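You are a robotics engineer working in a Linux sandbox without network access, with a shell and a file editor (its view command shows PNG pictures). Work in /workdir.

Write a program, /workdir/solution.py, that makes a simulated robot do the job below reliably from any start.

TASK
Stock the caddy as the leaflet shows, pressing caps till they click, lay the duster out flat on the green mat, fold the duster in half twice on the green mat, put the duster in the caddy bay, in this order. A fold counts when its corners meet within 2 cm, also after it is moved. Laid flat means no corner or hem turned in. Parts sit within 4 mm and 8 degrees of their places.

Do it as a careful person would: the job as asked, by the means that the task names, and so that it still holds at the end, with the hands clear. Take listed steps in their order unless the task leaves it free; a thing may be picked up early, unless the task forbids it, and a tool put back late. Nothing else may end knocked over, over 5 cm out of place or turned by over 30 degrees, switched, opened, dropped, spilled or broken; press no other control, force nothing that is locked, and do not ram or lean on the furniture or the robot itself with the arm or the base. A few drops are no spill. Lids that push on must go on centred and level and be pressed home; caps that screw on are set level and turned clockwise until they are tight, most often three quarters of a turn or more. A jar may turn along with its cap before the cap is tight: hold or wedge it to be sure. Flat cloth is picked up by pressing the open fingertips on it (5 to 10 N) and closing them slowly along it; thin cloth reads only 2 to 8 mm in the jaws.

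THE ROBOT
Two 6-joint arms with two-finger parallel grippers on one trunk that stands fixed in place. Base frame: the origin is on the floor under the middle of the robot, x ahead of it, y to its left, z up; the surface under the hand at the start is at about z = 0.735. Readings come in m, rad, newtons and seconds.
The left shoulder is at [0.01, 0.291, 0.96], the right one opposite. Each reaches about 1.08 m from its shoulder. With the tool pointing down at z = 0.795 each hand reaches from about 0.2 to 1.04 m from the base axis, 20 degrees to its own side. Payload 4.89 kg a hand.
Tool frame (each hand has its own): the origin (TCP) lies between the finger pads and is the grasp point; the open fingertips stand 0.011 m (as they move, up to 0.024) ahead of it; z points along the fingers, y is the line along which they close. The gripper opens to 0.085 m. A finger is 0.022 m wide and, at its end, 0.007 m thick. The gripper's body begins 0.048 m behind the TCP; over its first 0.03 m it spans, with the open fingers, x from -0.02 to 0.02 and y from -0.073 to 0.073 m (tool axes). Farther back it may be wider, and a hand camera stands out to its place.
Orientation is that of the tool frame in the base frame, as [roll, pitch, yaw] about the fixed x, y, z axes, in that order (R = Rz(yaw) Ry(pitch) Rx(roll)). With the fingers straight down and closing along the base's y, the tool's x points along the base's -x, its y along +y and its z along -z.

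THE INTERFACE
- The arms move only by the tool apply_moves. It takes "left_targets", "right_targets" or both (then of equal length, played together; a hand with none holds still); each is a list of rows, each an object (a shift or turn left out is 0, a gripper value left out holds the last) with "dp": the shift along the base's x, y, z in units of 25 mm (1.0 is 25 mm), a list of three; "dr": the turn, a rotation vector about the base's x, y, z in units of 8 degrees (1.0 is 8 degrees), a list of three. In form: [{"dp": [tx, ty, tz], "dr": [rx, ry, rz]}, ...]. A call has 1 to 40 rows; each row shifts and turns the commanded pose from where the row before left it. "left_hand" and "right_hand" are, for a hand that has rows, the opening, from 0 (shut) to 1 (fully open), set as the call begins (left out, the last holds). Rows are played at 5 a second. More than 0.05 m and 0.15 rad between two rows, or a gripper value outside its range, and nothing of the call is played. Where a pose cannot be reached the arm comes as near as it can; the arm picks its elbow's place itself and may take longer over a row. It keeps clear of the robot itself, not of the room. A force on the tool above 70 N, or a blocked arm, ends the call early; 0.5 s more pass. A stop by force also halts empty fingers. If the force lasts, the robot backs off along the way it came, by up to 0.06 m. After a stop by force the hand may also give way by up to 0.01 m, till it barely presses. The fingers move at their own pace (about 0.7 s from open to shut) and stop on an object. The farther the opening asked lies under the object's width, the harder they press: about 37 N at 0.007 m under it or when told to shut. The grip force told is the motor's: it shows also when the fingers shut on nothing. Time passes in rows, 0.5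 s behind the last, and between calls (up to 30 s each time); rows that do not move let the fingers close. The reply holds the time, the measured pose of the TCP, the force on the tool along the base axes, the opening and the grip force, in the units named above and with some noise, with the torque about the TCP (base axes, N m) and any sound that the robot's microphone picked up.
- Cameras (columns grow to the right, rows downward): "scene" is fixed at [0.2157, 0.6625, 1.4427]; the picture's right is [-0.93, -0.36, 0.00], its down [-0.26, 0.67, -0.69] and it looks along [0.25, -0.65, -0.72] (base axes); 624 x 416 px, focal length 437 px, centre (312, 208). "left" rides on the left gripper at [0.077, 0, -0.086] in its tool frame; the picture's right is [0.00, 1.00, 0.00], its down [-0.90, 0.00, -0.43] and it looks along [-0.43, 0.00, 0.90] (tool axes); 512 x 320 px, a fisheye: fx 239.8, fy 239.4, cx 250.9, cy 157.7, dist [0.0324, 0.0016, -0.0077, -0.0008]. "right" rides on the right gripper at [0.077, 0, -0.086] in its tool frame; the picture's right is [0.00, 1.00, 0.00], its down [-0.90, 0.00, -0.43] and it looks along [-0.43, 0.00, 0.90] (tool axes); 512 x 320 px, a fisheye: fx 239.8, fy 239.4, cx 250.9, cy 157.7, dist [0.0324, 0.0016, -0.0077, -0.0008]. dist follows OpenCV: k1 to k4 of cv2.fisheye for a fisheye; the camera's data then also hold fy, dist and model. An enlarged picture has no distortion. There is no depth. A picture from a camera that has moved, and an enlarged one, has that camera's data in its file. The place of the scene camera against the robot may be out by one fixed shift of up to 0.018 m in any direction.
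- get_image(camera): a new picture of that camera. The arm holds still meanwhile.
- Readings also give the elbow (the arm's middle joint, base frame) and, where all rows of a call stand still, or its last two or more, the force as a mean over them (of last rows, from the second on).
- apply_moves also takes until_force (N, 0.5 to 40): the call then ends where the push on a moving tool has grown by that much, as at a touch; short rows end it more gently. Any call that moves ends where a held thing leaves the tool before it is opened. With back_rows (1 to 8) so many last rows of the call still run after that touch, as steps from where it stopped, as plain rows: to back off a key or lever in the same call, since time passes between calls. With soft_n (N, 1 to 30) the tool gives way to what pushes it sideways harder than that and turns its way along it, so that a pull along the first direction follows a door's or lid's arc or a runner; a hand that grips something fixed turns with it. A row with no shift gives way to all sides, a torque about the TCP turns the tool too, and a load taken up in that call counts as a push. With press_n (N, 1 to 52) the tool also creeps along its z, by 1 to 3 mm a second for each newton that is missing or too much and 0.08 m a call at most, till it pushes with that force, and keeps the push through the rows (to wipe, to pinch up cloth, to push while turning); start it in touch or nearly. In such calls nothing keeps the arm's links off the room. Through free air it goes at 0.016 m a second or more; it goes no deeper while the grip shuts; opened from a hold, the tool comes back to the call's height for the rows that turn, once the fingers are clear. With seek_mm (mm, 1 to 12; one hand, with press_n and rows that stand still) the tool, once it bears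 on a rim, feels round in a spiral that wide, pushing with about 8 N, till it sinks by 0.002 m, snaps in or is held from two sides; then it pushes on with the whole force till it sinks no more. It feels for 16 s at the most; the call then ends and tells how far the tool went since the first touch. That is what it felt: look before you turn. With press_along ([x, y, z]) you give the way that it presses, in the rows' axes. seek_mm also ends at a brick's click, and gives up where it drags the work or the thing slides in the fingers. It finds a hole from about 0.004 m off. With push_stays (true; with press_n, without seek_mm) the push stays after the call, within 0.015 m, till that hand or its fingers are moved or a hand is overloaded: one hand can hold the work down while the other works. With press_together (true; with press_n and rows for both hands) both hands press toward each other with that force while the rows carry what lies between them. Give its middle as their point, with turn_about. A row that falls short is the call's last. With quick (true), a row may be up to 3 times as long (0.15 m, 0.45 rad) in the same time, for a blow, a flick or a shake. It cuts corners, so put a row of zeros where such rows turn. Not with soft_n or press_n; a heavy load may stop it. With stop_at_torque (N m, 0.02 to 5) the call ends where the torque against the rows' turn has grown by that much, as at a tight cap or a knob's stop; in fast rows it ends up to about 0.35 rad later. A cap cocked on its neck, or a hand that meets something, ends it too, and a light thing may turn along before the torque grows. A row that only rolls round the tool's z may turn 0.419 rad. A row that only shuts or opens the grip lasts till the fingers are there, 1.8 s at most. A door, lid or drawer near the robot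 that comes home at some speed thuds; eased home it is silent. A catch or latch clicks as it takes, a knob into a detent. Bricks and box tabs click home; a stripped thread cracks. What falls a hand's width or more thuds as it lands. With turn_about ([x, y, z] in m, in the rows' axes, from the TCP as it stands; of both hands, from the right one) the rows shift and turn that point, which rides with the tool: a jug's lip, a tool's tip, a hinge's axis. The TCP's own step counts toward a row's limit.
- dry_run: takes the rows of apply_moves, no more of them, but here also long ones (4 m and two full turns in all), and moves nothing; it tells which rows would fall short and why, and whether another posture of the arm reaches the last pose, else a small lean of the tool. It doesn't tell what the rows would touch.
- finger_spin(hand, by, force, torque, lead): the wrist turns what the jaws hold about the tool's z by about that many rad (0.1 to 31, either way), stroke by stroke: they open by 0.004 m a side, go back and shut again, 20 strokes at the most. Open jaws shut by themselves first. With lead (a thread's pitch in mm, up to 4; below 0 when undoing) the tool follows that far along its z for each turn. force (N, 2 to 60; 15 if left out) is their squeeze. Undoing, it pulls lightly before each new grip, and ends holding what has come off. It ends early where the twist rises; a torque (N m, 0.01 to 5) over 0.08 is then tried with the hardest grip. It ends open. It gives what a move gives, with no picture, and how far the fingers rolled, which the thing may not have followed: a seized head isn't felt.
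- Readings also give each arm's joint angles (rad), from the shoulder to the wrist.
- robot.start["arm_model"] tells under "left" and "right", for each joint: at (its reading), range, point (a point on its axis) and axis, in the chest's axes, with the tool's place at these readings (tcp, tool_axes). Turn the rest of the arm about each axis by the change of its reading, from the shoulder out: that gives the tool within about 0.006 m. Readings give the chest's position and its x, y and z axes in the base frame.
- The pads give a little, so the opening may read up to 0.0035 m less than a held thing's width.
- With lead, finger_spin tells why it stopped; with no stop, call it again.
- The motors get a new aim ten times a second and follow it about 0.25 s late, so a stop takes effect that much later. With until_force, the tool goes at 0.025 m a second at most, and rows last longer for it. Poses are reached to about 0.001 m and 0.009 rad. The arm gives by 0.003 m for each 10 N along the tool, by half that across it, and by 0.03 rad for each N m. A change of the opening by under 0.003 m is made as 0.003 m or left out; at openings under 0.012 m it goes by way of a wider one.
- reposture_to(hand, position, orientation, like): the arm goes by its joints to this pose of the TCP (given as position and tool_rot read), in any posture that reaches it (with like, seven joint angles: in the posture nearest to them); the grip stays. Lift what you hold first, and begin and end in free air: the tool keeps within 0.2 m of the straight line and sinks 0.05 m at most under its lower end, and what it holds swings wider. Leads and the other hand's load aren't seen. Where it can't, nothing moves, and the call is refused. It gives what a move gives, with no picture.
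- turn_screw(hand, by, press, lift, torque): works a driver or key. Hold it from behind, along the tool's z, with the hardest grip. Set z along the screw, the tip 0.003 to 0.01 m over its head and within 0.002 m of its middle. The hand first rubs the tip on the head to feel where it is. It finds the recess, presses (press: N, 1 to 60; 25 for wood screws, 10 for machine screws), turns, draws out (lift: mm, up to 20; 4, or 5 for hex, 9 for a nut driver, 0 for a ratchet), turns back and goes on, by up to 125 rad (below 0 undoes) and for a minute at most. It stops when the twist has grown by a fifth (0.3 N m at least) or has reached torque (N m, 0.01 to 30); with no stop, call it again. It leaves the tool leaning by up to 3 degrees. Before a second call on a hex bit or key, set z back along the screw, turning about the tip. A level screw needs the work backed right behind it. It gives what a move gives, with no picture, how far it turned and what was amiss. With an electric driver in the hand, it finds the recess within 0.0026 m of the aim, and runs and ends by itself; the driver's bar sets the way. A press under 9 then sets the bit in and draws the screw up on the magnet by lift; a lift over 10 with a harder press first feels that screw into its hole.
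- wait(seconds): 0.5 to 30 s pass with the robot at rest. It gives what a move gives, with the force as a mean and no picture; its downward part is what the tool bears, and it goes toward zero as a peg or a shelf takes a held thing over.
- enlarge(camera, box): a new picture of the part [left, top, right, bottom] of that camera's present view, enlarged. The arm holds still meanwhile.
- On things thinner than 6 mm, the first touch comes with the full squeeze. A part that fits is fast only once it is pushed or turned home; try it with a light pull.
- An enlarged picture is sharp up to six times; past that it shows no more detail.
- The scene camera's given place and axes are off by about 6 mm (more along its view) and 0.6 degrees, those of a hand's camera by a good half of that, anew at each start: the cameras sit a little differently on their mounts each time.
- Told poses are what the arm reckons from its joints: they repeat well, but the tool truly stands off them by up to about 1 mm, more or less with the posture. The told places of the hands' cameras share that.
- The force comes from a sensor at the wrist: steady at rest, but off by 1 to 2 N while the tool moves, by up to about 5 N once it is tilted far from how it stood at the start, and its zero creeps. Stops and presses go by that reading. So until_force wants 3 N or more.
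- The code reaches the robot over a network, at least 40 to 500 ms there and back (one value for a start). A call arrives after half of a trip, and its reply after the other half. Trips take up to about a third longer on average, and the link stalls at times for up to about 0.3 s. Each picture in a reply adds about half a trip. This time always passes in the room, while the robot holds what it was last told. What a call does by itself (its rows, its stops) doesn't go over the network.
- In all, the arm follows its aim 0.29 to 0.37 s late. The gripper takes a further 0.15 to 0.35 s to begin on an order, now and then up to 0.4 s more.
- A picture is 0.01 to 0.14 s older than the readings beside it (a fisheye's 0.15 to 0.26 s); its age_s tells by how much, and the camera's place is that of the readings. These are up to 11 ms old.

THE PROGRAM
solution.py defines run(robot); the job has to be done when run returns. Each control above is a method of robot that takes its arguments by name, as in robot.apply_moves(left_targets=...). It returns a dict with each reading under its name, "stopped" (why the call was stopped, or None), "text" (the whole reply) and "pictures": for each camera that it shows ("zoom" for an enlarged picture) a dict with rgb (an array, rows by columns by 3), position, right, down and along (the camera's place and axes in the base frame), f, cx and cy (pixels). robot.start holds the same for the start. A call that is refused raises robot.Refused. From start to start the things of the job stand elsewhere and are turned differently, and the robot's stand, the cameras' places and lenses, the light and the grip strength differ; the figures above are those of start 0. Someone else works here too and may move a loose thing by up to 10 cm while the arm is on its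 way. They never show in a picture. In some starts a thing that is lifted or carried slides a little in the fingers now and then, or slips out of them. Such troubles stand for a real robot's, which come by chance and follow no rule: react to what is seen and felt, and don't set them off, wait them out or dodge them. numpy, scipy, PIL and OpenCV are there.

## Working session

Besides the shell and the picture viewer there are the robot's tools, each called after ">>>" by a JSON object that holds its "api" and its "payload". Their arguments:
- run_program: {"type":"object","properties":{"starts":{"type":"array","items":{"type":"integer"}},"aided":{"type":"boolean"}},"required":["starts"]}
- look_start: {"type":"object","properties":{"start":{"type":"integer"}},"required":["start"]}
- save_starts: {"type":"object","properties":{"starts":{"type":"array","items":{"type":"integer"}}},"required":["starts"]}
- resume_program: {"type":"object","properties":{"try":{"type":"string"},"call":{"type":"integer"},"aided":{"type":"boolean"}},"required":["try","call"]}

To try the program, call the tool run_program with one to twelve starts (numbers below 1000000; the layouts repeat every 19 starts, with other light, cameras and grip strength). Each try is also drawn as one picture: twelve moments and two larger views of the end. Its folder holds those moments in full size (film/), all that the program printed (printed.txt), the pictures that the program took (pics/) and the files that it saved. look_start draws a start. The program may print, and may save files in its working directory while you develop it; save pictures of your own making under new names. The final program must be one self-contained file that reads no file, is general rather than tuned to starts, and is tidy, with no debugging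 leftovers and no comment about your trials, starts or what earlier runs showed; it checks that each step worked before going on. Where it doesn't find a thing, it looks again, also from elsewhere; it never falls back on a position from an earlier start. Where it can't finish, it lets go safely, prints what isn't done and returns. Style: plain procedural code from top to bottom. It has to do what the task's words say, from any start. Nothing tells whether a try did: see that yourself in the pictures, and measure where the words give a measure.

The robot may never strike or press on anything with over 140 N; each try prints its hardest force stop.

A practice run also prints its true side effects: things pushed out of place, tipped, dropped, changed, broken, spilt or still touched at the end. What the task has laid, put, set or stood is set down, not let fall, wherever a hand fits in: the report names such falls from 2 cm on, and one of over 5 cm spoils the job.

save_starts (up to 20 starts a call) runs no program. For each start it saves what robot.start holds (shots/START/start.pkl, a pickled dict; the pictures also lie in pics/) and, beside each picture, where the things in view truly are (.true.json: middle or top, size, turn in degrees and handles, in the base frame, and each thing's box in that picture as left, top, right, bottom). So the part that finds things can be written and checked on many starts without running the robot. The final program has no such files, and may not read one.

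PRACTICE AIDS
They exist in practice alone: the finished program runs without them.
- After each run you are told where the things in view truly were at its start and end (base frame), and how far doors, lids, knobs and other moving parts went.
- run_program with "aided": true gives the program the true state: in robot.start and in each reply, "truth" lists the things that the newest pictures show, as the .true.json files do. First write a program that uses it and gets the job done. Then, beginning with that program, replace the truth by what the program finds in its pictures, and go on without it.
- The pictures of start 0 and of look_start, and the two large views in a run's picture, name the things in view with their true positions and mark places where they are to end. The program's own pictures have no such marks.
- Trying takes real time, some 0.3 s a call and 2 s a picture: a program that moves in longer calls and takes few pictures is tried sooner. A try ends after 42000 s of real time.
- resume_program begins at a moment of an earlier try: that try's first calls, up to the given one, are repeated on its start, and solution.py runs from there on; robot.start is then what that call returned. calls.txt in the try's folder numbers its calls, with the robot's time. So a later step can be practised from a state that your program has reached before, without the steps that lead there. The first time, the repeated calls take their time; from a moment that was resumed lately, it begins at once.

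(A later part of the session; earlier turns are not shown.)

```bash
cd /workdir && cat src/p3_cloth.py
```

```text
# ---------------------------------------------------------------- seeing the mat and the duster

CLOTH = 0.296
MAT_TOP = 0.737
SCOOP_LEAN = 0.7


def mat_point(along, across, z=MAT_TOP):
    return at_height(bot["mat"]["centre"], z) + spin(bot["mat"]["yaw"]) @ [along, across, 0.0]


def locate_mat():
    for x, y in ((0.55, 0.22), (0.50, 0.05), (0.60, 0.40), (0.40, 0.22)):
        spot = np.array([x, y, MAT_TOP])
        for _ in range(2):
            colour, places = plan_view(look_from("left", spot, 0.55, field=1.15), spot, 0.36, MAT_TOP, 0.002)
            green = largest(ndimage.binary_opening(paint(colour, "mat"), iterations=3))
            log_picture("mat", colour * (1 - 0.5 * green[..., None]))
            if green.sum() < 5000:
                break
            centre, sides, angle = cv2.minAreaRect((places[green][:, :2] * 1000).astype(np.float32))
            spot = at_height(np.array(centre) / 1000, MAT_TOP)
            log("mat", spot.round(3), np.round(sides), round(angle, 1))
            if 385 < min(sides) and max(sides) < 440:
                handy = np.clip([0.52, 0.15, MAT_TOP], spot - [0.03, 0.018, 0.0], spot + [0.025, 0.0, 0.0])
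                bot["mat"] = {"middle": spot, "centre": handy, "yaw": wrap(np.radians(angle), np.pi / 2)}
                return
    raise RuntimeError("the green mat is not to be seen")


def duster_outline(view, centre):
    """The duster's outline on a level plane, anticlockwise with a point every millimetre."""
    colour, places = plan_view(view, centre, 0.30, centre[2] + 0.002)
    mask = ndimage.binary_fill_holes(largest(ndimage.binary_opening(paint(colour, "yellow"), iterations=2)))
    log_picture("plan", colour)
    if mask.sum() < 4000:
        return None
    cells = max(cv2.findContours(mask.astype(np.uint8), cv2.RETR_EXTERNAL, cv2.CHAIN_APPROX_NONE)[0], key=len)[:, 0]
    rim = ndimage.gaussian_filter1d(places[cells[:, 1], cells[:, 0], :2], 1.2, axis=0, mode="wrap")
    if area(rim) < 0:
        rim = rim[::-1]
    rim = np.vstack([rim, rim[:1]])
    run = np.concatenate([[0.0], np.cumsum(length(np.diff(rim, axis=0)))])
    marks = np.arange(0.0, run[-1], 0.001)
    return np.stack([np.interp(marks, run, rim[:, 0]), np.interp(marks, run, rim[:, 1])], -1)


def view_duster(spot, distance):
    """Look down on the duster, first at that spot and then all over the table; returns its outline."""
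    for lookout in [spot, *(mat_point(along, across) for across in (-0.33, 0.0, -0.6, 0.3) for along in (0.18, -0.12))]:
        for _ in range(3):
            hand = "left" if lookout[1] > mat_point(0.0, -0.2)[1] else "right"
            park(OTHER[hand])
            if gap(hand) < OPEN - 0.005:
                set_jaws({hand: OPEN})
            rim = duster_outline(look_from(hand, lookout, distance, field=0.95), lookout)
            log_truth("view", None)
            if rim is None:
                break
            middle = (rim.min(0) + rim.max(0)) / 2
            if np.abs(rim - lookout[:2]).max() < 0.38 * distance or length(middle - lookout[:2]) < 0.02:
                return rim
            lookout = at_height(middle, spot[2])
    raise RuntimeError("the duster is not to be found")


def cross(a, b):
    return a[..., 0] * b[..., 1] - a[..., 1] * b[..., 0]


def area(rim):
    return cross(rim, np.roll(rim, -1, axis=0)).sum() / 2


def rim_at(rim, mark):
    return rim[mark % len(rim)]


def stretch_of(rim, first, last):
    return rim_at(rim, np.arange(first, first + (last - first) % len(rim) + 1))


def bulge(points):
    return np.abs(cross(unit(points[-1] - points[0]), points - points[0])).max()


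def tip_at(rim, mark):
    """A tip of the outline: its point, its two arms, the angle between them and the way that halves it."""
    back, ahead = (unit(rim_at(rim, mark + 42 * sense) - rim_at(rim, mark + 6 * sense)) for sense in (-1, 1))
    angle = (bearing(back) - bearing(ahead)) % (2 * np.pi)
    return {"mark": mark, "point": rim[mark], "back": back, "ahead": ahead, "angle": angle,
            "inward": heading(bearing(ahead) + angle / 2)[:2]}


def tips_of(rim, arm=28):
    before, after = unit(rim - np.roll(rim, arm, axis=0)), unit(np.roll(rim, -arm, axis=0) - rim)
    turn = np.arctan2(cross(before, after), (before * after).sum(-1))
    marks = np.flatnonzero((turn > 0.7) & (turn == ndimage.maximum_filter1d(turn, 2 * arm, mode="wrap")))
    return [tip_at(rim, mark) for mark in marks]


def likely_edges(rim):
    """Pairs of tips that may be the two ends of one hem, the likeliest first; unless the duster lies mostly open, only sure ones."""
    found = []
    for first in tips_of(rim):
        for last in tips_of(rim):
            span, along = length(last["point"] - first["point"]), unit(last["point"] - first["point"])
            skews = np.arccos(np.clip([first["ahead"] @ along, -last["back"] @ along], -1, 1))
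            oddness = np.abs(np.array([first["angle"], last["angle"]]) - np.pi / 2)
            if 0.17 < span < 0.32 and ((skews < 0.6) & (oddness < 0.35)).any() and skews.max() < 0.9:
                found.append((skews.sum() + oddness.sum() + 15 * abs(span - CLOTH) + along @ [0.1, 0.4], first, last))
    found.sort(key=lambda entry: entry[0])
    log("edges", [(round(float(flaw), 2), a["point"].round(2).tolist(), b["point"].round(2).tolist()) for flaw, a, b in found])
    return [(first, last) for flaw, first, last in found
            if (flaw < 0.75 or area(rim) > 0.62 * CLOTH ** 2) and clear_of_caddy(first["point"]) and clear_of_caddy(last["point"])]


def four_corners(rim):
    """The marks of the outline's points nearest the corners of the rectangle round it, anticlockwise."""
    box = cv2.boxPoints(cv2.minAreaRect((rim * 1000).astype(np.float32))) / 1000.0
    if area(box) < 0:
        box = box[::-1]
    outward = unit(unit(box - np.roll(box, 1, axis=0)) + unit(box - np.roll(box, -1, axis=0)))
    return np.argmax(rim @ outward.T, axis=0)


def frame_of(rim):
    """Where the lines of the outline's four sides meet, anticlockwise."""
    marks = four_corners(rim)
    sides = [stretch_of(rim, a, b) for a, b in zip(marks, np.roll(marks, -1))]
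    starts, ends = (np.array([side[k * len(side) // 6:(k + 2) * len(side) // 6 + 1].mean(0) for side in sides]) for k in (1, 3))
    ways, last_ways = unit(ends - starts), np.roll(unit(ends - starts), 1, axis=0)
    return starts + ways * (cross(np.roll(starts, 1, axis=0) - starts, last_ways) / (cross(ways, last_ways) + 1e-9))[:, None]


def midline(rim, way):
    """Of the two lines that halve the duster, the one nearer that way: its start, its end and its direction."""
    frame = frame_of(rim)
    halves = np.array([at_height(point, MAT_TOP) for point in (frame + np.roll(frame, 1, axis=0)) / 2])
    ways = unit(halves - np.roll(halves, 2, axis=0))
    k = np.argmax(ways @ way)
    return halves[k - 2], halves[k], ways[k]


def folded(rim, folds, hidden=(0.0, 0.0)):
    """Is this, but for a spot that a hand hides, the outline of the duster with so many folds, flush and with nothing turned in?"""
    frame = frame_of(rim)
    sides = np.sort(length(frame - np.roll(frame, 1, axis=0)))
    surplus = sides - CLOTH * np.repeat([0.5 if folds > 0 else 1.0, 0.5 if folds > 1 else 1.0], 2)
    lacks = length(rim[:, None] - frame[length(frame - hidden) > 0.06]).min(0)
    inside = np.array([cv2.pointPolygonTest(frame.astype(np.float32), point.tolist(), True) for point in rim[length(rim - hidden) > 0.06]])
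    log("folded?", folds, "share", round(area(rim) / CLOTH ** 2, 2), *(((surplus * 1000).round(), (lacks * 1000).round(), round(inside.min() * 1000), round(inside.max() * 1000)) if abs(surplus).max() < 0.05 else ()))
    most = 0.014 if folds else 0.0125 if in_a_row("smoothed") > 1 else 0.009
    return -0.016 - 0.003 * folds < surplus.min() and surplus.max() < 0.016 and lacks.max() < most and abs(inside).max() < 0.012


def on_mat(rim):
    return (np.abs((rim - bot["mat"]["middle"][:2]) @ spin(bot["mat"]["yaw"])[:2, :2]) < [0.212, 0.202]).all()


def on_caddy(points):
    """Level points in the caddy's own axes."""
    return (points[..., :2] - bot["caddy"]["place"][:2]) @ bot["caddy"]["axes"][:2, :2]


def clear_of_caddy(spot):
    """Is there room for a pinch at the spot, off the bay's walls and away from the parts?"""
    own = on_caddy(spot)
    return abs(np.abs(own).max() - 0.099) > 0.045 and length(SOCKETS[:, :2] - own).min() > 0.125


# ---------------------------------------------------------------- pinching and laying

def holds_cloth(hand):
    return 0.0006 < gap(hand) < 0.02


def way_down(goals):
    """Stops that lead from above to these poses; None if they are out of reach or leave no room between the arms."""
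    closer = {hand: raised(shifted(goal, [0.0, -0.008 * SIDE[hand], 0.0]), 0.758 - 0.01 * SIDE[hand]) for hand, goal in goals.items()}
    stops = within_reach({hand: raised(goal, 0.90) for hand, goal in goals.items()}, goals, closer, level_pads=True)
    return stops and stops[:2]


def pinch(goals, opening=0.04):
    """Press the open fingertips on the cloth at these poses, close them along it by steps, and shut them clear of the table."""
    hands = sorted(goals, reverse=True)
    stops = way_down(goals)
    if not stops:
        return False
    move(*stops, jaws={h: opening for h in hands})
    for hand in hands:
        feel({hand: raised(here(hand), 0.752)}, 3)
    stay(hands, 2, press_n=5)
    for width in np.linspace(opening, 0.01, 5)[1:]:
        stay(hands, 1, {h: width for h in hands}, press_n=5)
    move({h: shifted(here(h), 0.004 * UP) for h in hands})
    set_jaws({h: 0.0 for h in hands})
    log("pinched", hands, [gap(h) for h in hands], [float(round(here(h)[2], 4)) for h in hands])
    return all(holds_cloth(h) and gap(h) > 0.00175 for h in hands)


def let_go(*hands):
    """Open those of the hands that are down at the cloth and draw them off it, back along the fingers and then up."""
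    hands = [hand for hand in hands if here(hand)[2] < 0.85 or holds_cloth(hand)]
    if hands:
        set_jaws({hand: max(0.016, 3.5 * gap(hand)) for hand in hands})
        away = {hand: shifted(here(hand), [*(-0.055 * here(hand)[4:]), 0.015]) for hand in hands}
        play(route([away, {hand: shifted(away[hand], 0.04 * UP) for hand in hands}], step=0.012))
        play(route([{hand: raised(here(hand), max(0.90, here(hand)[2])) for hand in hands}], step=0.025), {hand: 0.06 for hand in hands})


def set_down():
    """Lower the duster onto the mat if a hand still holds it up, and let go."""
    high = [hand for hand in SIDE if holds_cloth(hand) and fingertips(here(hand))[2] > MAT_TOP + 0.04]
    if len(high) == 1 and not holds_cloth(OTHER[high[0]]):
        park(OTHER[high[0]])
    if high:
        middle = np.mean([fingertips(here(hand)) for hand in high], axis=0)
        goals = mat_point(-0.08, 0.0, min(middle[2], MAT_TOP + 0.25)), mat_point(0.07, 0.0, MAT_TOP + 0.03)
        carry(*({hand: shifted(here(hand), goal - middle) for hand in high} for goal in goals), step=0.02)
    let_go(*SIDE)


def grip_across(spot, way, liked, z=0.772):
    """The pose for a pinch at the spot, with the fingers closing along that way and a yaw near the liked one."""
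    return pose(at_height(spot, z), liked + wrap(bearing(way) + np.pi / 2 - liked, np.pi))


def stretch():
    """Draw the hands apart until the cloth between them is just taut; returns the span between the fingertips."""
    left, right = here("left"), here("right")
    way = unit(left[:3] - right[:3])
    feel({"left": shifted(left, way * (0.45 - length(left[:3] - right[:3])))}, 4)
    span = length(fingertips(here("left")) - fingertips(here("right"))) - 0.006
    log("span", round(span, 3), force("left"), force("right"), gap("left"), gap("right"))
    return span


def pair_poses(along, height, span, yaws, tip=0.42):
    """Both hands side by side over the mat, leaning in toward each other and, by tip, back."""
    return {hand: on_tips(mat_point(along, side * span / 2, MAT_TOP + height), yaws[hand],
                          spin(bot["mat"]["yaw"]) @ [-tip, -side * 0.42, 0.0]) for hand, side in SIDE.items()}


def carry(*stops, **pace):
    """Move what the hands hold through the goals; False if they are out of reach or it slips."""
    stops = within_reach(*stops)
    return bool(stops) and move(*stops, **pace)


def lay_out(hanging, lying):
    """Both hands hold the duster: lift it, pull it taut and draw it out over the mat from near to far, with those yaws."""
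    apart = length(fingertips(here("left")) - fingertips(here("right")))
    if not carry({h: shifted(here(h), 0.05 * UP) for h in SIDE}, pair_poses(-0.10, 0.33, apart - 0.01, hanging, 0.2),
                 step=0.03, ease=0.5):
        return False
    span = stretch()
    log_truth("stretched", "left")
    return (holds_cloth("left") and holds_cloth("right") and carry(pair_poses(-0.22, 0.30, span, hanging), step=0.025, ease=1.0)
            and not stay(list(SIDE), 3)
            and carry(pair_poses(-0.12, 0.225, span, hanging), pair_poses(0.075, 0.045, span, lying),
                      pair_poses(0.125, 0.016, span, lying), step=0.02))


def trail_way(hand):
    return heading(bot["mat"]["yaw"] - 1.21 * SIDE[hand])


def handy_yaw(hand, yaw):
    """The yaw, kept to those at which the hand works freely over the mat."""
    middle = easy_yaw(hand, bot["mat"]["centre"]) - 0.3 * SIDE[hand]
    return np.clip(yaw, middle - 1.0, middle + 1.0)


def trail_out(hand, *course):
    """Hang the duster over the mat and lower it, so that its lowest tip trails; each stop is a run, a height and a lean."""
    park(OTHER[hand])
    start, way = here(hand), trail_way(hand)
    yaw = handy_yaw(hand, start[3])
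    for back in (-0.07,) if hand == "left" else (0.0, 0.05, 0.10):
        top, *lower = (on_tips(mat_point(0.0, 0.0, MAT_TOP + height) + max(run - back, -0.28) * way, yaw, lean * way)
                       for run, height, lean in course)
        risen = pose(at_height(0.7 * start + 0.3 * top, top[2] + 0.06), yaw, 0.5, bearing(top[:3] - shoulder(hand)))
        stops = within_reach(*({hand: where} for where in (raised(start, max(start[2], 0.89)), risen, top, *lower)))
        if stops:
            return move(*stops[:3], step=0.035, ease=0.8) and not stay([hand], 3) and move(*stops[3:], step=0.02)
    return False


def view_held(holder):
    """The outline of the duster as the free hand sees it, and how far it trails from the holder."""
    spot = mat_point(0.0, 0.03 * SIDE[holder])
    set_jaws({OTHER[holder]: OPEN})
    rim = duster_outline(look_from(OTHER[holder], spot, 0.47, 0.9 * SIDE[holder], 0.38, field=1.0), spot)
    log_truth("held", None)
    if rim is None:
        return None, 0.0
    return rim, ((rim - fingertips(here(holder))[:2]) @ trail_way(holder)[:2]).max()


def trail(holder):
    """Trail the duster from high up, and from lower if it proves to hang short; returns its outline, or None."""
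    for course, least in ((((0.12, 0.385, 0.7), (-0.15, 0.255, 0.5), (-0.24, 0.17, 0.4)), 0.17),
                          (((0.12, 0.29, 0.6), (-0.16, 0.14, 0.5), (-0.25, 0.04, 0.5)), 0.0)):
        if not trail_out(holder, *course):
            break
        rim, run = view_held(holder)
        log("trails", holder, round(run, 3))
        if run > least:
            return rim
    return None


def take_tip(hand, rim, way, margins, thickest=0.02):
    """Pinch the duster as far out that way as a margin inside its outline allows; if that is no good, go on to the next margin."""
    grid = np.stack(np.meshgrid(*(np.arange(low, high, 0.005) for low, high in zip(rim.min(0), rim.max(0)))), -1).reshape(-1, 2)
    grid = grid[(length(grid - fingertips(here(OTHER[hand]))[:2]) > 0.13) & (length(grid - shoulder(hand)[:2]) < 0.92)]
    depths = np.array([cv2.pointPolygonTest(rim[::3].astype(np.float32), point.tolist(), True) for point in grid])
    spots = [max(filter(clear_of_caddy, grid[depths > margin]), key=lambda spot: spot @ way[:2], default=None) for margin in margins]
    spots = [spot for spot in spots if spot is not None]
    for k, spot in enumerate(spots):
        out = spot - grid[(depths > 0) & (length(grid - spot) < 0.08)].mean(0) + 0.003 * way[:2]
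        grip = grip_across(spot, heading(bearing(out) + k * np.pi / 2), easy_yaw(hand, spot) - 0.4 * SIDE[hand], 0.80)
        log("take", hand, k, spot.round(3))
        if pinch({hand: grip}, 0.046) and (gap(hand) < thickest or k == len(spots) - 1):
            return True
        let_go(hand)
    return False


def open_up(rim, tries):
    """Open the duster hand over hand: the newest grip stays, the other hand takes the tip that trails, and both lay it out."""
    holder = "right" if length(rim - shoulder("right")[:2]).min() < 0.86 else "left"
    park(OTHER[holder])
    if not take_tip(holder, rim, heading(1.2 + 2.4 * tries), (0.026, 0.036, 0.018)):
        return
    laid = False
    for _ in range(6):
        free = OTHER[holder]
        rim = view_held(holder)[0] if laid else trail(holder)
        log("HELD", holder, laid, rim is not None and round(area(rim) / CLOTH ** 2, 2))
        if rim is None or laid and likely_edges(rim):
            return
        if not (take_tip(free, rim, heading(bot["mat"]["yaw"] + 2.95 * SIDE[free]), (0.022, 0.04, 0.058), 0.0032) if laid
                else take_tip(free, rim, trail_way(holder), (0.021, 0.032, 0.014))):
            return
        turn = wrap(bot["mat"]["yaw"] + np.pi / 2 - bearing(here("left") - here("right")))
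        yaws = {hand: handy_yaw(hand, here(hand)[3] + turn * (hand == free)) for hand in SIDE}
        laid = lay_out(yaws, yaws)
        holding = [hand for hand in (free, holder) if holds_cloth(hand)]
        if len(holding) != 1 and not (laid and holding):
            return
        holder = holding[0]
        let_go(OTHER[holder])


def lay_by_edge(first, last):
    """Pinch the duster at both ends of a hem and lay it out; False if the hands can't get at them."""
    along = unit(last["point"] - first["point"])
    turns_over = along @ heading(1.4)[:2] < 0
    tips = dict(zip(SIDE, (first, last) if turns_over else (last, first)))
    facing = bearing(tips["left"]["point"] - tips["right"]["point"]) - np.pi / 2
    turn = wrap(bot["mat"]["yaw"] - facing)
    twists = (np.pi / 4, np.pi / 2) if turns_over else (-np.pi / 4, 0.0)
    grips = {hand: wrist_spared(hand, grip_across(tip["point"] + 0.02 * tip["inward"], tip["inward"],
                                                  facing - SIDE[hand] * (np.pi / 2 + twists[0])),
                                turn + SIDE[hand] * max(twists, key=abs)) for hand, tip in tips.items()}
    if length(grips["left"][:2] - grips["right"][:2]) < 0.17 or not way_down(grips):
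        return False
    log("edge lay", "flip" if turns_over else "same", [round(grips[h][3], 1) for h in SIDE])
    if pinch(grips, 0.046):
        lay_out(*({hand: here(hand)[3] + turn + SIDE[hand] * twist for hand in SIDE} for twist in twists))
    return True


def touch_down(hand, grip, opening):
    """Set the open fingertips on the cloth; False if the place is out of reach."""
    stops = within_reach({hand: raised(grip, 0.88)}, {hand: grip}, level_pads=True)
    if stops:
        move(*stops, jaws={hand: opening})
        feel({hand: raised(here(hand), 0.752)}, 3)
    return bool(stops)


def draw_out(hand, tip, out, lack):
    """One fingertip pins the cloth while the other, pressing on the corner's tip, opens and draws it out."""
    inset = 0.024 + 0.005 * (in_a_row("smoothed") % 2)
    if touch_down(hand, grip_across(tip - inset * out, out, -SIDE[hand] * 0.6, 0.785), 0.036):
        stay([hand], 2, press_n=5)
        start = here(hand)
        for run in np.linspace(0.0, lack + 0.002, 2 + int(lack / 0.007))[1:]:
            play({hand: [raised(shifted(start, run / 2 * out), here(hand)[2])]}, {hand: 0.036 + run}, press_n=5)
        move({hand: raised(here(hand), 0.79)}, step=0.008)
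        move({hand: raised(here(hand), 0.88)})


def wipe_out(hand, tip, out, lack):
    """Stroke a corner that lies turned in outward, with a pad just clear of the flat cloth."""
    behind = max(0.027, lack + 0.006)
    if touch_down(hand, grip_across(tip - (behind - 0.03) * out, out, -SIDE[hand] * 0.6, 0.785), 0.06):
        low = shifted(here(hand), 0.0065 * UP)
        end = shifted(low, (behind + lack + 0.003) * out)
        play(route([{hand: low}, {hand: end}, {hand: raised(end, 0.79)}], step=0.008))
        play(route([{hand: raised(end, 0.88)}]))


def smooth_corners(rim):
    """Where the duster lies square but for its corners, smooth those; False if it doesn't, or if that has stopped helping."""
    frame = frame_of(rim)
    outs = unit(frame - frame.mean(0))
    lacks = (frame * outs).sum(1) - (rim @ outs.T).max(0)
    if (np.abs(length(frame - np.roll(frame, 1, axis=0)) - CLOTH).max() > 0.016 or not 0.006 < lacks.max() < 0.05
            or in_a_row("smoothed") > 1 and lacks.sum() > bot["lack"] - 0.003):
        return False
    bot["lack"] = lacks.sum()
    fronts = [rim[rim @ out > (rim @ out).max() - 0.004] for out in outs]
    blunt = [lack > 0.023 or lack > 0.011 and np.ptp(cross(out, front)) > 0.025 for out, lack, front in zip(outs, lacks, fronts)]
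    for k in sorted(np.flatnonzero(lacks > 0.005), key=lambda k: (blunt[k], outs[k, 1])):
        hand = "left" if outs[k, 1] > 0 else "right"
        log("corner", hand, round(lacks[k], 3), "wipe" if blunt[k] else "draw")
        park(OTHER[hand])
        tip = at_height(fronts[k].mean(0) + 0.0017 * outs[k], MAT_TOP)
        if blunt[k]:
            wipe_out(hand, tip, at_height(outs[k], 0.0), lacks[k])
            break
        draw_out(hand, tip, at_height(outs[k], 0.0), lacks[k])
    return True


def in_a_row(name):
    """How many of the latest steps with the duster went by that name."""
    return next((k for k, past in enumerate(reversed(bot["lays"])) if past != name), len(bot["lays"]))


def spread(rim):
    """Take one step toward a duster that lies flat, the finest that its state allows; returns that step's name."""
    share = area(rim) / CLOTH ** 2
    if share > 0.85 and on_mat(rim) and smooth_corners(rim):
        return "smoothed"
    if (share > 0.8 or in_a_row("laid") < 3) and any(lay_by_edge(*edge) for edge in likely_edges(rim)):
        return "laid"
    open_up(rim, in_a_row("opened"))
    return "opened"
```

```bash
cd /workdir && cat src/p1_base.py; cat src/m_job.py
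```

```text
"""Stock the cleaning caddy, spread the duster, fold it twice and put it in the caddy bay.

A hand's pose is six numbers: the TCP (x, y, z), the yaw of the tool, and its lean, a level
vector that points where the fingers point and is as long as their angle from straight down.
"""
import cv2
import numpy as np
from scipy import ndimage
from scipy.optimize import least_squares
from scipy.spatial import ConvexHull
from scipy.spatial.transform import Rotation

TABLE = 0.735
OPEN = 0.085
CLEAR = 0.93
UP = np.array([0.0, 0.0, 1.0])
SIDE = {"left": 1, "right": -1}
OTHER = {"left": "right", "right": "left"}
DOWN = np.diag([-1.0, 1.0, -1.0])
LENS = np.array([0.077, 0.0, -0.086])
LENS_AXES = np.array([[0.0, -0.903, -0.43], [1.0, 0.0, 0.0], [0.0, -0.43, 0.903]])

# Hue from and to, in degrees, and the least and most saturation.
PAINTS = {"red": (345, 17, 0.45, 2), "orange": (17, 30, 0.62, 2), "brown": (25, 41, 0.42, 0.75),
          "yellow": (38, 64, 0.46, 2), "green": (78, 122, 0.40, 2), "mat": (112, 160, 0.17, 0.45),
          "teal": (160, 198, 0.25, 2), "blue": (198, 240, 0.20, 2)}

bot = {}


# ---------------------------------------------------------------- geometry

def heading(angle):
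    return np.array([np.cos(angle), np.sin(angle), 0.0])


def bearing(vector):
    return np.arctan2(vector[1], vector[0])


def spin(angle):
    return Rotation.from_rotvec([0.0, 0.0, angle]).as_matrix()


def wrap(angle, period=2 * np.pi):
    return (angle + period / 2) % period - period / 2


def length(vector):
    return np.linalg.norm(vector, axis=-1)


def unit(vector):
    return vector / (length(vector)[..., None] + 1e-12)


def at_height(point, z):
    return np.array([point[0], point[1], z])


def pose(point, yaw=0.0, lean=0.0, toward=None):
    """The fingers lean toward the bearing given, or else away from the hand's camera."""
    way = heading(yaw if toward is None else toward)
    return np.array([*point, yaw, lean * way[0], lean * way[1]])


def shifted(start, shift):
    return start + np.array([*shift, 0.0, 0.0, 0.0])


def raised(where, z):
    return np.array([where[0], where[1], z, *where[3:]])


def tool_axes(where):
    return Rotation.from_rotvec([where[5], -where[4], 0.0]).as_matrix() @ spin(where[3]) @ DOWN


def pose_from(point, axes, near):
    """The pose with these tool axes, its yaw counted so as to lie near the one given."""
    lean = unit(axes[:2, 2]) * np.arccos(np.clip(-axes[2, 2], -1, 1))
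    twist = Rotation.from_rotvec([lean[1], -lean[0], 0.0]).as_matrix().T @ axes @ DOWN
    return np.array([*point, near + wrap(bearing(twist[:, 0]) - near), *lean])


def carried(where, point, goal, turn):
    """The pose at which a point that rides with the tool is at the goal, after a turn by that rotation vector."""
    turning = Rotation.from_rotvec(turn).as_matrix()
    return pose_from(goal + turning @ (where[:3] - point), turning @ tool_axes(where), where[3] + turn[2])


def fingertips(where):
    return where[:3] + 0.024 * tool_axes(where)[:, 2]


def gripping(point, fingers, closing, near):
    """The pose with the shut fingertips at the point, the fingers pointing and closing those ways, and a yaw near the one given."""
    return pose_from(point - 0.024 * fingers, np.array([np.cross(closing, fingers), closing, fingers]).T, near)


def on_tips(point, yaw, lean):
    """The pose at which the shut fingertips are at the point."""
    where = np.array([0.0, 0.0, 0.0, yaw, lean[0], lean[1]])
    return shifted(where, point - fingertips(where))


# ---------------------------------------------------------------- readings and moves

def here(hand):
    now = bot["now"]
    axes = Rotation.from_euler("xyz", now[hand + "_tool_rot"]).as_matrix()
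    joints = now[hand + "_joint angles"]
    return pose_from(now[hand + "_position"], axes, SIDE[hand] * (joints[6] - joints[0]))


def gap(hand):
    return bot["now"][hand + "_gripper_width"]


def force(hand):
    return np.array(bot["now"][hand + "_force"])


def easy_yaw(hand, point):
    """The yaw at which the wrist stands in the middle of its range."""
    reach = point[:2] - shoulder(hand)[:2]
    return bearing(reach) + SIDE[hand] * np.arcsin(min(1.0, 0.13 / length(reach)))


def wrist_spared(hand, where, turn):
    """The grip, or the same one with the hand half a turn round if its wrist would come to its end during the turn."""
    off = where[3] + turn / 2 - easy_yaw(hand, where)
    if abs(off) + abs(turn) / 2 < 2.5 or abs(off) < np.pi / 2:
        return where
    return np.array([*where[:3], where[3] - np.pi * np.sign(off), *where[4:]])


def rows_through(start, path):
    rows = []
    for before, after in zip([start, *path], path):
        turn = Rotation.from_matrix(tool_axes(after) @ tool_axes(before).T).as_rotvec()
        rows.append({"dp": ((after[:3] - before[:3]) / 0.025).tolist(),
                     "dr": (turn / np.radians(8)).tolist()})
    return rows


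def play(paths, jaws=None, **options):
    """Run the hands through lists of poses; returns why they were stopped, or None."""
    rows = {hand: rows_through(here(hand), path) for hand, path in paths.items()}
    for hand, opening in (jaws or {}).items():
        options[hand + "_hand"] = float(np.clip(opening / OPEN, 0, 1))
    count = len(next(iter(rows.values())))
    calls = -(-count // 40)
    for k in range(calls):
        part = slice(k * count // calls, (k + 1) * count // calls)
        targets = {hand + "_targets": rows[hand][part] for hand in rows}
        bot["now"] = bot["robot"].apply_moves(**targets, **options)
        bot["clicks"] += sum(line.startswith("heard") and ("snap" in line or "click" in line)
                             for line in bot["now"]["text"].splitlines())
        stopped = bot["now"]["stopped"]
        if stopped and ("passed its limit" in stopped or "blocked" in stopped):
            raise RuntimeError("an arm ran into something")
        if stopped:
            return stopped
    return None


def line(starts, goals, step=0.045, turn=0.13, ease=0.0):
    """Straight paths of equal length; ease, up to 1, softens their start and end."""
    need = max(max(length(goals[h][:3] - starts[h][:3]) / step,
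                   (abs(goals[h][3] - starts[h][3]) + length(goals[h][4:] - starts[h][4:])) / turn)
               for h in goals)
    count = max(1, int(np.ceil(need * (1 + ease))))
    share = np.arange(1, count + 1) / count
    share = share - ease * np.sin(2 * np.pi * share) / (2 * np.pi)
    return {h: [starts[h] + s * (goals[h] - starts[h]) for s in share] for h in goals}


def route(stops, **pace):
    """One path through several sets of goals."""
    starts = {hand: here(hand) for hand in stops[0]}
    paths = {hand: [] for hand in starts}
    for goals in stops:
        for hand, part in line(starts, goals, **pace).items():
            paths[hand] += part
        starts = goals
    return paths


def move(*stops, jaws=None, **pace):
    """Go through the goals; False if something left the fingers on the way."""
    if play(route(stops, **pace), jaws):
        return False
    for _ in range(2):
        if max(length(here(hand)[:3] - goal[:3]) for hand, goal in stops[-1].items()) < 0.015:
            return True
        play(route(stops[-1:], step=0.02))
    raise RuntimeError("a hand can't get to where it is needed")


def short_hands(*stops):
    paths = route(stops, step=0.25, turn=0.6)
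    targets = {hand + "_targets": rows_through(here(hand), paths[hand]) for hand in paths}
    text = bot["robot"].dry_run(**targets)["text"]
    if "every row is in reach" in text:
        return []
    return [hand for hand in paths if hand + " hand would" in text] or list(paths)


def reachable(*stops):
    return not short_hands(*stops)


def shoulder(hand):
    return np.array([0.06, 0.42 * SIDE[hand], 0.96])


def eased(hand, where, level_pads):
    """The pose leaning a little more, so that a far wrist comes nearer and one at the body moves off."""
    wrist = where[:3] - 0.26 * tool_axes(where)[:, 2]
    change = np.zeros(3)
    if length(wrist - shoulder(hand)) > 0.80:
        change = unit(at_height(wrist - shoulder(hand), 0.0))
    elif wrist[0] < 0.36:
        change = heading(np.pi)
    if level_pads:
        change = heading(where[3]) * np.sign(change @ heading(where[3]))
    return on_tips(fingertips(where), where[3], where[4:] + 0.1 * change[:2])


def within_reach(*stops, level_pads=False):
    """The goals, with the hands leaning as they must to get there; None if no lean will do."""
    for _ in range(5 if level_pads else 9):
        short = short_hands(*stops)
        if not short:
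            return stops
        stops = [{hand: eased(hand, where, level_pads) if hand in short else where for hand, where in goals.items()}
                 for goals in stops]
    return None


def stay(hands, rows=2, jaws=None, **options):
    return play({hand: [here(hand)] * rows for hand in hands}, jaws, **options)


def set_jaws(jaws):
    stay(list(jaws), 2, jaws)


def feel(goals, newtons, step=0.005):
    """Creep toward the goals; True if something was met on the way."""
    return play(route([goals], step=step), until_force=newtons) is not None


def parked(hand):
    return pose([0.46, 0.50 * SIDE[hand] + 0.08, 1.10])


def park(*hands):
    """Rise clear of everything on the table, then go aside."""
    hands = [hand for hand in hands if length(here(hand) - parked(hand)) > 0.03]
    if hands:
        move({hand: raised(here(hand), max(0.95, here(hand)[2])) for hand in hands}, {hand: parked(hand) for hand in hands})


# ---------------------------------------------------------------- cameras

def corrected(view, mount):
    """The view with its camera shifted and turned by mount, in the tool's axes."""
    told = np.array([view["right"], view["down"], view["along"]]).T
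    return dict(view, origin=view["position"] + view["tool"] @ mount[:3],
                axes=Rotation.from_rotvec(view["tool"] @ mount[3:]).as_matrix() @ told)


def project(view, points):
    x, y, z = np.moveaxis((points - view["origin"]) @ view["axes"], -1, 0)
    if view.get("model") != "fisheye":
        z = np.maximum(z, 1e-4)
        return np.stack([view["cx"] + view["f"] * x / z, view["cy"] + view["f"] * y / z], -1)
    off = np.hypot(x, y) + 1e-12
    angle = np.arctan2(off, z)
    scale = angle * np.polyval([*view["dist"][::-1], 1.0], angle ** 2) / off
    return np.stack([view["cx"] + view["f"] * x * scale, view["cy"] + view["fy"] * y * scale], -1)


def look(hand, point, size):
    """An enlarged picture of a field of that size round the point."""
    where = here(hand)
    axes = tool_axes(where)
    lens = dict(bot["lens"][hand], origin=where[:3] + axes @ LENS, axes=axes @ LENS_AXES)
    half = min(158.0, lens["f"] * np.arctan(size / 2 / length(point - lens["origin"])))
    u, v = np.clip(project(lens, point), half, np.array([512, 320]) - half)
    box = [float(edge) for edge in (u - half, v - half, u + half, v + half)]
    picture = bot["robot"].enlarge(camera=hand, box=box)["pictures"]["zoom"]
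    view = dict(picture, tool=axes, size=size, colour=picture["rgb"].astype(np.float32) * bot["balance"][hand])
    log_view(view)
    return corrected(view, bot["mount"][hand])


def viewpoint(point, distance, yaw=0.0, slant=0.0, toward=None):
    """The pose from which the camera sees the point clear of the fingers, at that slant from above."""
    where = pose([0.0, 0.0, 0.0], yaw, slant, toward)
    where[4:] -= 0.15 * heading(yaw)[:2]
    where[:3] = point - tool_axes(where) @ (LENS + distance * np.array([-np.sin(0.15), 0.0, np.cos(0.15)]))
    return where


def go_and_face(hand, point, distance, yaw=0.0, slant=0.0, toward=None):
    """Rise, and go to that viewpoint or one like it that is in reach."""
    risen = raised(here(hand), max(CLEAR, here(hand)[2]))
    goals = [viewpoint(point, distance, yaw + turn, slant * share, toward)
             for share in (1.0, 0.6) for turn in (0.0, 0.7, -0.7, 1.4, -1.4)]
    goals += [viewpoint(point, distance, yaw, slant + more) for more in (0.15, 0.3, 0.6)]
    goal = next((goal for goal in goals if reachable({hand: risen}, {hand: goal})), None)
    if goal is not None:
        move({hand: risen}, {hand: goal})
        stay([hand], 1)


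def look_from(hand, point, distance, yaw=0.0, slant=0.0, toward=None, field=0.74):
    """A picture from that viewpoint; field is its size as a share of the distance."""
    go_and_face(hand, point, distance, yaw, slant, toward)
    return look(hand, point, field * distance)


def sample(image, pixels):
    pixels = pixels.astype(np.float32)
    return cv2.remap(image, pixels[..., 0], pixels[..., 1], cv2.INTER_LINEAR)


def plan_view(view, centre, half, z, cell=0.001):
    """The picture laid out on a level plane: its colours, and the place of each cell."""
    steps = np.arange(half, -half, -cell)
    x, y = np.meshgrid(centre[0] + steps, centre[1] + steps, indexing="ij")
    places = np.stack([x, y, np.full_like(x, z)], -1)
    return sample(view["colour"], project(view, places)), places


def tint(colour):
    """Hue in degrees, saturation from 0 to 1, and brightness."""
    soft = cv2.GaussianBlur(colour, (3, 3), 0)
    return np.moveaxis(cv2.cvtColor(soft, cv2.COLOR_RGB2HSV), -1, 0)


def paint(colour, name):
    hue, saturation, brightness = tint(colour)
    if name == "black":
        return brightness < 0.3 * np.percentile(brightness, 90)
    hue_from, hue_to, least, most = PAINTS[name]
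    return ((hue - hue_from) % 360 < (hue_to - hue_from) % 360) & (least < saturation) & (saturation < most) & (brightness > 20)


def largest(mask):
    labels, count = ndimage.label(mask)
    if count == 0:
        return mask
    return labels == 1 + np.argmax(np.bincount(labels.ravel())[1:])


def on_level(view, pixel, z):
    """Where the line of sight through a pixel meets that height."""
    ray = view["axes"] @ [pixel[0] - view["cx"], pixel[1] - view["cy"], view["f"]]
    return view["origin"] + ray * (z - view["origin"][2]) / min(ray[2], -1e-6)
def run(robot):
    robot = dev_begin(robot); bot["minutes"] = 100; PEEK[0] = True; home = None
    try:
        park("left", "right"); calibrate("left"); locate_mat(); park("left"); calibrate("right")
        stock_caddy(); home = bot["caddy"]; clear_mat()
        pack_duster(); log("DONE"); spread_log()
    except KeyError as e:
        log("ENOUGH", repr(e))
    except Exception:
        log("FAILED", traceback.format_exc()[-600:])
    if home: park("left"); put_caddy_back(home); log("HOME", (bot["caddy"]["place"] - home["place"]).round(3)); spread_log(); park("left", "right")
```

```bash
cd /workdir && cat devlib.py; cat steps.sh lg.sh; ./steps.sh 081; nproc; free -g
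```

```text
import numpy as np, time, pickle, cv2, os
from PIL import Image
from scipy.spatial.transform import Rotation as Ro
S={}
def begin(robot):
    S['robot']=robot; S['r']=robot.start; S['truth']={}; S['n']=0; S['t0']=time.time()
    note(robot.start)
def note(r):
    if 'left_position' in r: S['r']=r
    for t in r.get('truth') or []: S['truth'][t['name']]=t
    return r
def pos(h): return np.array(S['r'][h+'_position'],float)
def rot(h): return Ro.from_euler('xyz',S['r'][h+'_tool_rot']).as_matrix()
def force(h): return np.array(S['r'][h+'_force'],float)
def width(h): return S['r'][h+'_gripper_width']
def Rz(a): return Ro.from_rotvec([0,0,a]).as_matrix()
def Ry(a): return Ro.from_rotvec([0,a,0]).as_matrix()
def Rx(a): return Ro.from_rotvec([a,0,0]).as_matrix()
DOWN=np.diag([-1.,1,-1])
def down(yaw=0,pitch=0,roll=0): return Rz(yaw)@Ry(-pitch)@Rx(roll)@DOWN
def row(dp,dr=(0,0,0)): return {'dp':[float(v)/0.025 for v in dp],'dr':[float(v)/np.radians(8) for v in dr]}
def play(**k):
    r=note(S['robot'].apply_moves(**k))
    if r['stopped'] and 'as was asked' not in r['stopped']: print('STOPPED',r['stopped'][:90])
    for l in r['text'].split('\n'):
        if not l.startswith(('t:','left_','right_','chest','stopped','left joints allow','right joints allow')): print('  TXT',l[:200])
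    return r
def go(h,p=None,R=None,step=0.045,turn=0.14,grip=None,**k):
    return both({h:(p,R)},step,turn,{h:grip},**k)
def both(T,step=0.045,turn=0.14,grip={},**k):
    D={}
    for h,(p,R) in T.items():
        D[h]=((np.array(p)-pos(h)) if p is not None else np.zeros(3), Ro.from_matrix(R@rot(h).T).as_rotvec() if R is not None else np.zeros(3))
    n=max(1,int(np.ceil(max(max(np.linalg.norm(d)/step,np.linalg.norm(w)/turn) for d,w in D.values()))))
    left=n
    while left>0:
        m=min(40,left); left-=m
        a={h+'_targets':[row(d/n,w/n)]*m for h,(d,w) in D.items()}
        for h,g in grip.items():
            if g is not None: a[h+'_hand']=float(np.clip(g/0.085,0,1))
        r=play(**a,**k)
        if r['stopped']: break
    return r
def jaws(h,w,n=1,**k): return play(**{h+'_targets':[row([0,0,0])]*n,h+'_hand':float(np.clip(w/0.085,0,1))},**k)
def pic(c): return note(S['robot'].get_image(camera=c))['pictures'][c]
def zoom(c,box): return note(S['robot'].enlarge(camera=c,box=[float(b) for b in box]))['pictures']['zoom']
def project(c,P):
    d=np.asarray(P,float)-c['position']
    x,y,z=d@c['right'],d@c['down'],d@c['along']
    if c.get('model')=='fisheye':
        r=np.hypot(x,y)+1e-12; th=np.arctan2(r,z); k=c['dist']; t2=th*th
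        s=th*(1+t2*(k[0]+t2*(k[1]+t2*(k[2]+t2*k[3]))))/r
        return np.stack([c['cx']+c['f']*x*s,c['cy']+c['fy']*y*s],-1)
    return np.stack([c['cx']+c['f']*x/z,c['cy']+c['f']*y/z],-1)
def camof(h):
    if h=='scene': return S['robot'].start['pictures']['scene'] if 'scene' in S['robot'].start['pictures'] else S.setdefault('sc',None) or S.__setitem__('sc',pic('scene')) or S['sc']
    if ('c',h) not in S: S['c',h]=dict(pic(h))
    c=dict(S['c',h]); R=rot(h)
    c['position']=pos(h)+R@[0.077,0,-0.086]; c['right']=R@[0,1,0]; c['down']=R@[-0.903,0,-0.43]; c['along']=R@[-0.43,0,0.903]
    return c
def zoom_at(h,P,size):
    c=camof(h); u=project(c,P); d=np.linalg.norm(np.array(P)-c['position']); s=c['f']*size/d/2
    H,W=c['rgb'].shape[:2]
    return zoom(h,[max(0,u[0]-s),max(0,u[1]-s),min(W,u[0]+s),min(H,u[1]+s)])
def st(msg='',who='lr'):
    r=S['r']; print(f"[{r['t']:.1f} w{time.time()-S['t0']:.0f}] {msg}",*[f"{h[0]}: {np.round(pos(h),3)} F{force(h)} w{width(h):.4f} g{r[h+'_grip_force']}" for h in('left','right') if h[0] in who])
_log=open('log.txt','a')
_p=print
def print(*a): _p(*a,file=_log,flush=True)
def cloth():
    pic('scene'); d=S['truth']['duster']; print('duster',d['own_corners'],d['lies_open'],d['top_z'],{k:v for k,v in d.items() if k not in('own_corners','lies_open','top_z','name','corners')}); return np.array(d['own_corners'])
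def touch(h,dist,f=5,**k):
    return go(h,pos(h)+[0,0,-dist],step=0.005,until_force=f,**k)
def aim(P,at,up=(0,0,1)):
    "tool pose whose camera sits at P and looks at `at`, with the picture's down along up"
    a=np.array(at,float)-P; a/=np.linalg.norm(a); d=np.array(up,float); d-=a*(d@a); d/=np.linalg.norm(d); r=np.cross(d,a)
    R=np.c_[r,d,a]@np.array([[0,1,0],[-0.903,0,-0.43],[-0.43,0,0.903]]); R=Ro.from_matrix(R).as_matrix()
    return np.array(P)-R@[0.077,0,-0.086],R
Z=0.737
def topmap(c,centre,half=0.28,res=0.001,z=0.739):
    n=int(round(2*half/res)); g=half-(np.arange(n)+0.5)*res
    X,Y=np.meshgrid(centre[0]+g,centre[1]+g,indexing='ij')
    u=project(c,np.stack([X,Y,np.full_like(X,z)],-1)).astype(np.float32)
    return cv2.remap(c['rgb'],u[...,0],u[...,1],cv2.INTER_LINEAR),X,Y
def yellow(im):
    hsv=cv2.cvtColor(cv2.GaussianBlur(im,(3,3),0),cv2.COLOR_RGB2HSV_FULL).astype(float); h=hsv[...,0]*360/256
    m=((h>36)&(h<62)&(hsv[...,1]>150)&(hsv[...,2]>40)).astype(np.uint8)
    m=cv2.morphologyEx(m,cv2.MORPH_CLOSE,np.ones((3,3),np.uint8))
    return m
def park(h): return [0.45,0.62 if h=='left' else -0.40,1.1]
def view(h,m,name,size=0.5):
    o='left' if h=='right' else 'right'
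    both({h:([m[0]+0.06,m[1],1.22],down(0,-0.17)),o:(park(o),down())},grip={h:0.085})
    c=zoom_at(h,m,size); im,X,Y=topmap(c,m)
    k=yellow(im); cs=cv2.findContours(k,cv2.RETR_EXTERNAL,cv2.CHAIN_APPROX_NONE)[0]; q=max(cs,key=cv2.contourArea)[:,0]
    d=S['truth']['duster']; print(name,'duster',d['own_corners'],d['lies_open'],d['top_z'],'area',cv2.contourArea(q)/1e6)
    im=im.copy()
    for i,p in enumerate(d['own_corners']): cv2.circle(im,(int((m[1]+0.28-p[1])*1000),int((m[0]+0.28-p[0])*1000)),7,(255,0,0),1)
    Image.fromarray(im).save(f'map_{name}.png')
    return np.c_[X[q[:,1],q[:,0]],Y[q[:,1],q[:,0]]],np.array(d['own_corners'])
def yawfor(d):
    "tool yaw that closes along direction d"
    a=np.arctan2(d[1],d[0])-np.pi/2
    return (a+np.pi/2)%np.pi-np.pi/2
def pinch(T,w=0.035,press=7):
    both({h:([p[0],p[1],0.85],down(y)) for h,(p,y) in T.items()},grip={h:w for h in T})
    both({h:([p[0],p[1],0.772],None) for h,(p,y) in T.items()})
    for h in T:
        touch(h,0.03,4); st('touch')
        jaws(h,w,3,press_n=press); st('press')
        jaws(h,0,5,press_n=press); st('shut')

up=np.array([0,0,1.])
def startno(): return int(os.getcwd().split('start')[-1].split('_')[0])
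def wait(t): return note(S['robot'].wait(seconds=t))
def save(name,c,**k):
    pickle.dump(dict(cam=c,truth=S['truth'].get('duster'),r={a:b for a,b in S['r'].items() if a not in('pictures','text','truth')},**k),open(name+'.pkl','wb'))
#!/bin/bash
# steps.sh RUNPREFIX : one line per start with the duster steps
for d in runs/$1*; do echo -n "${d##*start}: "; python3 - $d <<'P'
import sys,re
out=[];share=''
for l in open(sys.argv[1]+'/log.txt'):
    m=re.match(r'\[(\d+) w(\d+) c(\d+)\] (.*)',l)
    if not m: continue
    t=re.sub(r'np\.float64\(([^)]*)\)',r'\1',m[4]); w=t.split(); last=m
    if t.startswith('folded?'): share=w[3].lstrip('0')
    elif w[0]=='STAGE': out.append(f"|c{m[3]} {share} S{w[1]}")
    elif w[0]=='pinched': out.append('p'+','.join(str(round(float(x)*1e4)) for x in re.findall(r'\[([0-9., ]+)\]',t)[0].split(',')))
    elif w[0]=='HELD': out.append(('L' if w[2]=='True' else 'T')+w[3].lstrip('0')+'@'+m[3])
    elif w[0]=='straddled': out.append('str'+str(round(float(w[1])*1e4)))
    elif w[0]=='span': out.append('sp'+w[1][2:])
    elif w[0]=='edge': out.append(w[2])
    elif w[0]=='corner': out.append(w[3][0]+str(round(float(w[2])*1e3)))
    elif w[0]=='scooped': out.append('s'+w[1][0].upper()+str(round(float(w[-1])*1e4)))
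    elif w[0] in('STOP','TROUBLE','DONE','FAILED'): out.append(w[0]+m[3])
    elif w[0]=='SPREAD': out.append('SPREAD'+w[1])
print(' '.join(out),f"t{last[1]} w{int(last[2])//60}m")
P
done
#!/bin/bash
# lg.sh RUNGLOB PATTERN [maxlines]
for d in runs/$1*; do echo "== $d"; grep -E "$2" $d/log.txt | sed -E 's/np.False_/U/g; s/np.True_/L/g; s/np.float(64|32)//g; s/array//g; s/ +/ /g; s/\[ /[/g; s/ \]/]/g; s/^\[([0-9]+) w[0-9]+ (c[0-9]+)\]/\2/' | cut -c1-${W:-170} | tail -${3:-60}; done
76: |c455  S0 p51 T.24@485 p20 sp172 L.36@512 p24 sp214 L.33@539 p27 sp15 L.41@566 p31 sp26 L.38@593 p24 sp175 L.76@620 |c629 .2 S0 flip p31,24 sp205 |c659 .78 S0 flip p27,17 |c680 .82 S0 same p24,31 sp25 |c710 .83 S0 flip p27,20 sp258 |c740 .86 S0 SPREAD415 t1330 w102m
79: |c366  S0 p27 T.35@396 p25 sp239 L.44@423 p27 sp228 L.46@450 p25 sp228 L.83@477 |c486 .22 S0 flip p27,25 sp263 |c516 .87 S0 d7 d9 w19 |c544 .97 S0 d8 d9 d5 |c574 .99 S0 p25,25 str32 |c631 .25 S1 s040 DONE669 SPREAD23 SPREAD24 t1121 w82m
81: |c361  S0 p32 T.33@391 p21 sp223 L.32@418 p25 sp238 L.75@445 |c453 .22 S0 flip STOP464 p21,15 |c474 .75 S0 flip STOP485 p21,15 |c495 .77 S0 flip STOP507 p47,21 sp266 |c525 .75 S0 d9 d9 |c548 .98 S0 p21,21 str29 |c605 .25 S1 s051 DONE643 SPREAD21 SPREAD22 t1135 w79m
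82: |c374  S0 p24 T.42@404 STOP410 p0 p19 sp28 L.45@444 p27 sp216 L.68@471 |c480 .29 S0 flip p35,27 sp238 |c510 .69 S0 flip p19,27 sp254 |c540 .88 S0 d11 d7 w23 |c567 .99 S0 d7 |c580 .99 S0 STOP590 p24,24 str27 |c639 .25 S1 s032 DONE679 SPREAD24 SPREAD24 t1095 w79m
83: STOP305 |c443  S0 p44 T.31@473 p23 sp193 L.4@500 p29 sp21 L.61@527 p23 sp316 L.41@554 p29 sp182 L.32@581 p36 sp162 T.45@605 p29 sp309 |c640 .26 S0 p21 T.3@660 p68 sp234 L.49@687 |c696 .4 S0 flip p21,21 sp286 |c726 .51 S0 d5 d10 |c748 .98 S0 d9 |c761 .98 S0 p23,23 str29 STOP799 TROUBLE799 STOP801 TROUBLE801 STOP803 TROUBLE803 STOP805 TROUBLE805 FAILED805 STOP806 SPREAD285 t1357 w111m
85: |c366  S0 p80 T.4@396 STOP405 p0 p24 sp273 L.45@436 p32 p20 sp236 L.7@476 |c484 .19 S0 flip p28,28 sp23 |c514 .69 S0 flip p20,24 sp268 |c544 .92 S0 d7 d16 |c568 .99 S0 d6 d10 |c590 1.0 S0 p24,28 str24 |c647 .25 S1 s036 DONE685 SPREAD19 SPREAD19 t1155 w87m
86: |c448  S0 p35 T.32@478 p24 sp217 L.4@505 p24 sp233 L.65@532 |c540 .22 S0 same p20,29 sp246 |c570 .71 S0 d12 d5 |c590 .99 S0 d11 |c603 .99 S0 p24,24 str29 |c660 .25 S1 s024 DONE698 SPREAD21 SPREAD22 t1161 w77m
88: |c409  S0 p40 T.26@439 p32 sp173 L.3@466 p29 sp223 L.32@493 p23 sp178 L.5@520 p32 p29 sp234 L.59@560 p32 STOP582 p0 p20 sp185 L.35@613 p29 sp148 |c644 .18 S0 p29 T.39@664 p29 sp339 L.47@691 p32 p29 sp212 L.58@731 p0 STOP753 p20 sp296 L.39@771 p23 sp227 L.66@798 |c806 .55 S0 SPREAD332 t1308 w124m
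90: STOP76 |c410  S0 p32 T.29@440 p43 sp161 L.35@477 p24 sp222 L.39@504 p19 sp201 L.54@541 p19 sp308 L.39@568 p24 sp215 L.43@605 |c620 .23 S0 p36 T.27@642 p24 sp299 L.35@669 p29 sp213 L.65@696 |c705 .45 S0 STOP716 SPREAD317 t1334 w107m
92: |c390  S0 p40 T.26@420 p32 sp177 L.34@447 p32 p28 STOP473 sp221 T.43@494 p28 sp312 L.51@521 |c534 .22 S0 STOP544 p0 p28 T.34@567 p0 p108 sp251 L.68@607 |c616 .5 S0 flip p28,20 sp268 |c646 .68 S0 d13 w24 |c666 .98 S0 d9 d10 |c689 .99 S0 p28,24 str24 |c746 .25 S1 s036 DONE784 SPREAD23 SPREAD24 t1445 w108m
93: |c370  S0 p73 T.32@400 p0 p23 sp201 L.46@440 p20 sp271 L.57@467 |c475 .23 S0 flip p20,26 sp264 |c505 .57 S0 w23 |c515 .98 S0 d6 d15 |c538 .99 S0 p23,23 str26 |c595 .25 S1 s036 DONE633 SPREAD21 SPREAD20 t1071 w73m
94: |c372  S0 p52 T.24@402 p23 sp165 L.55@429 |c438 .29 S0 flip p20,29 sp233 |c468 .54 S0 d6 w31 |c487 .96 S0 p23,23 str29 |c544 .25 S1 s048 DONE582 SPREAD18 SPREAD19 t951 w63m
2
               total        used        free      shared  buff/cache   available
Mem:               3           0           3           0           0           3
Swap:              0           0           0
```

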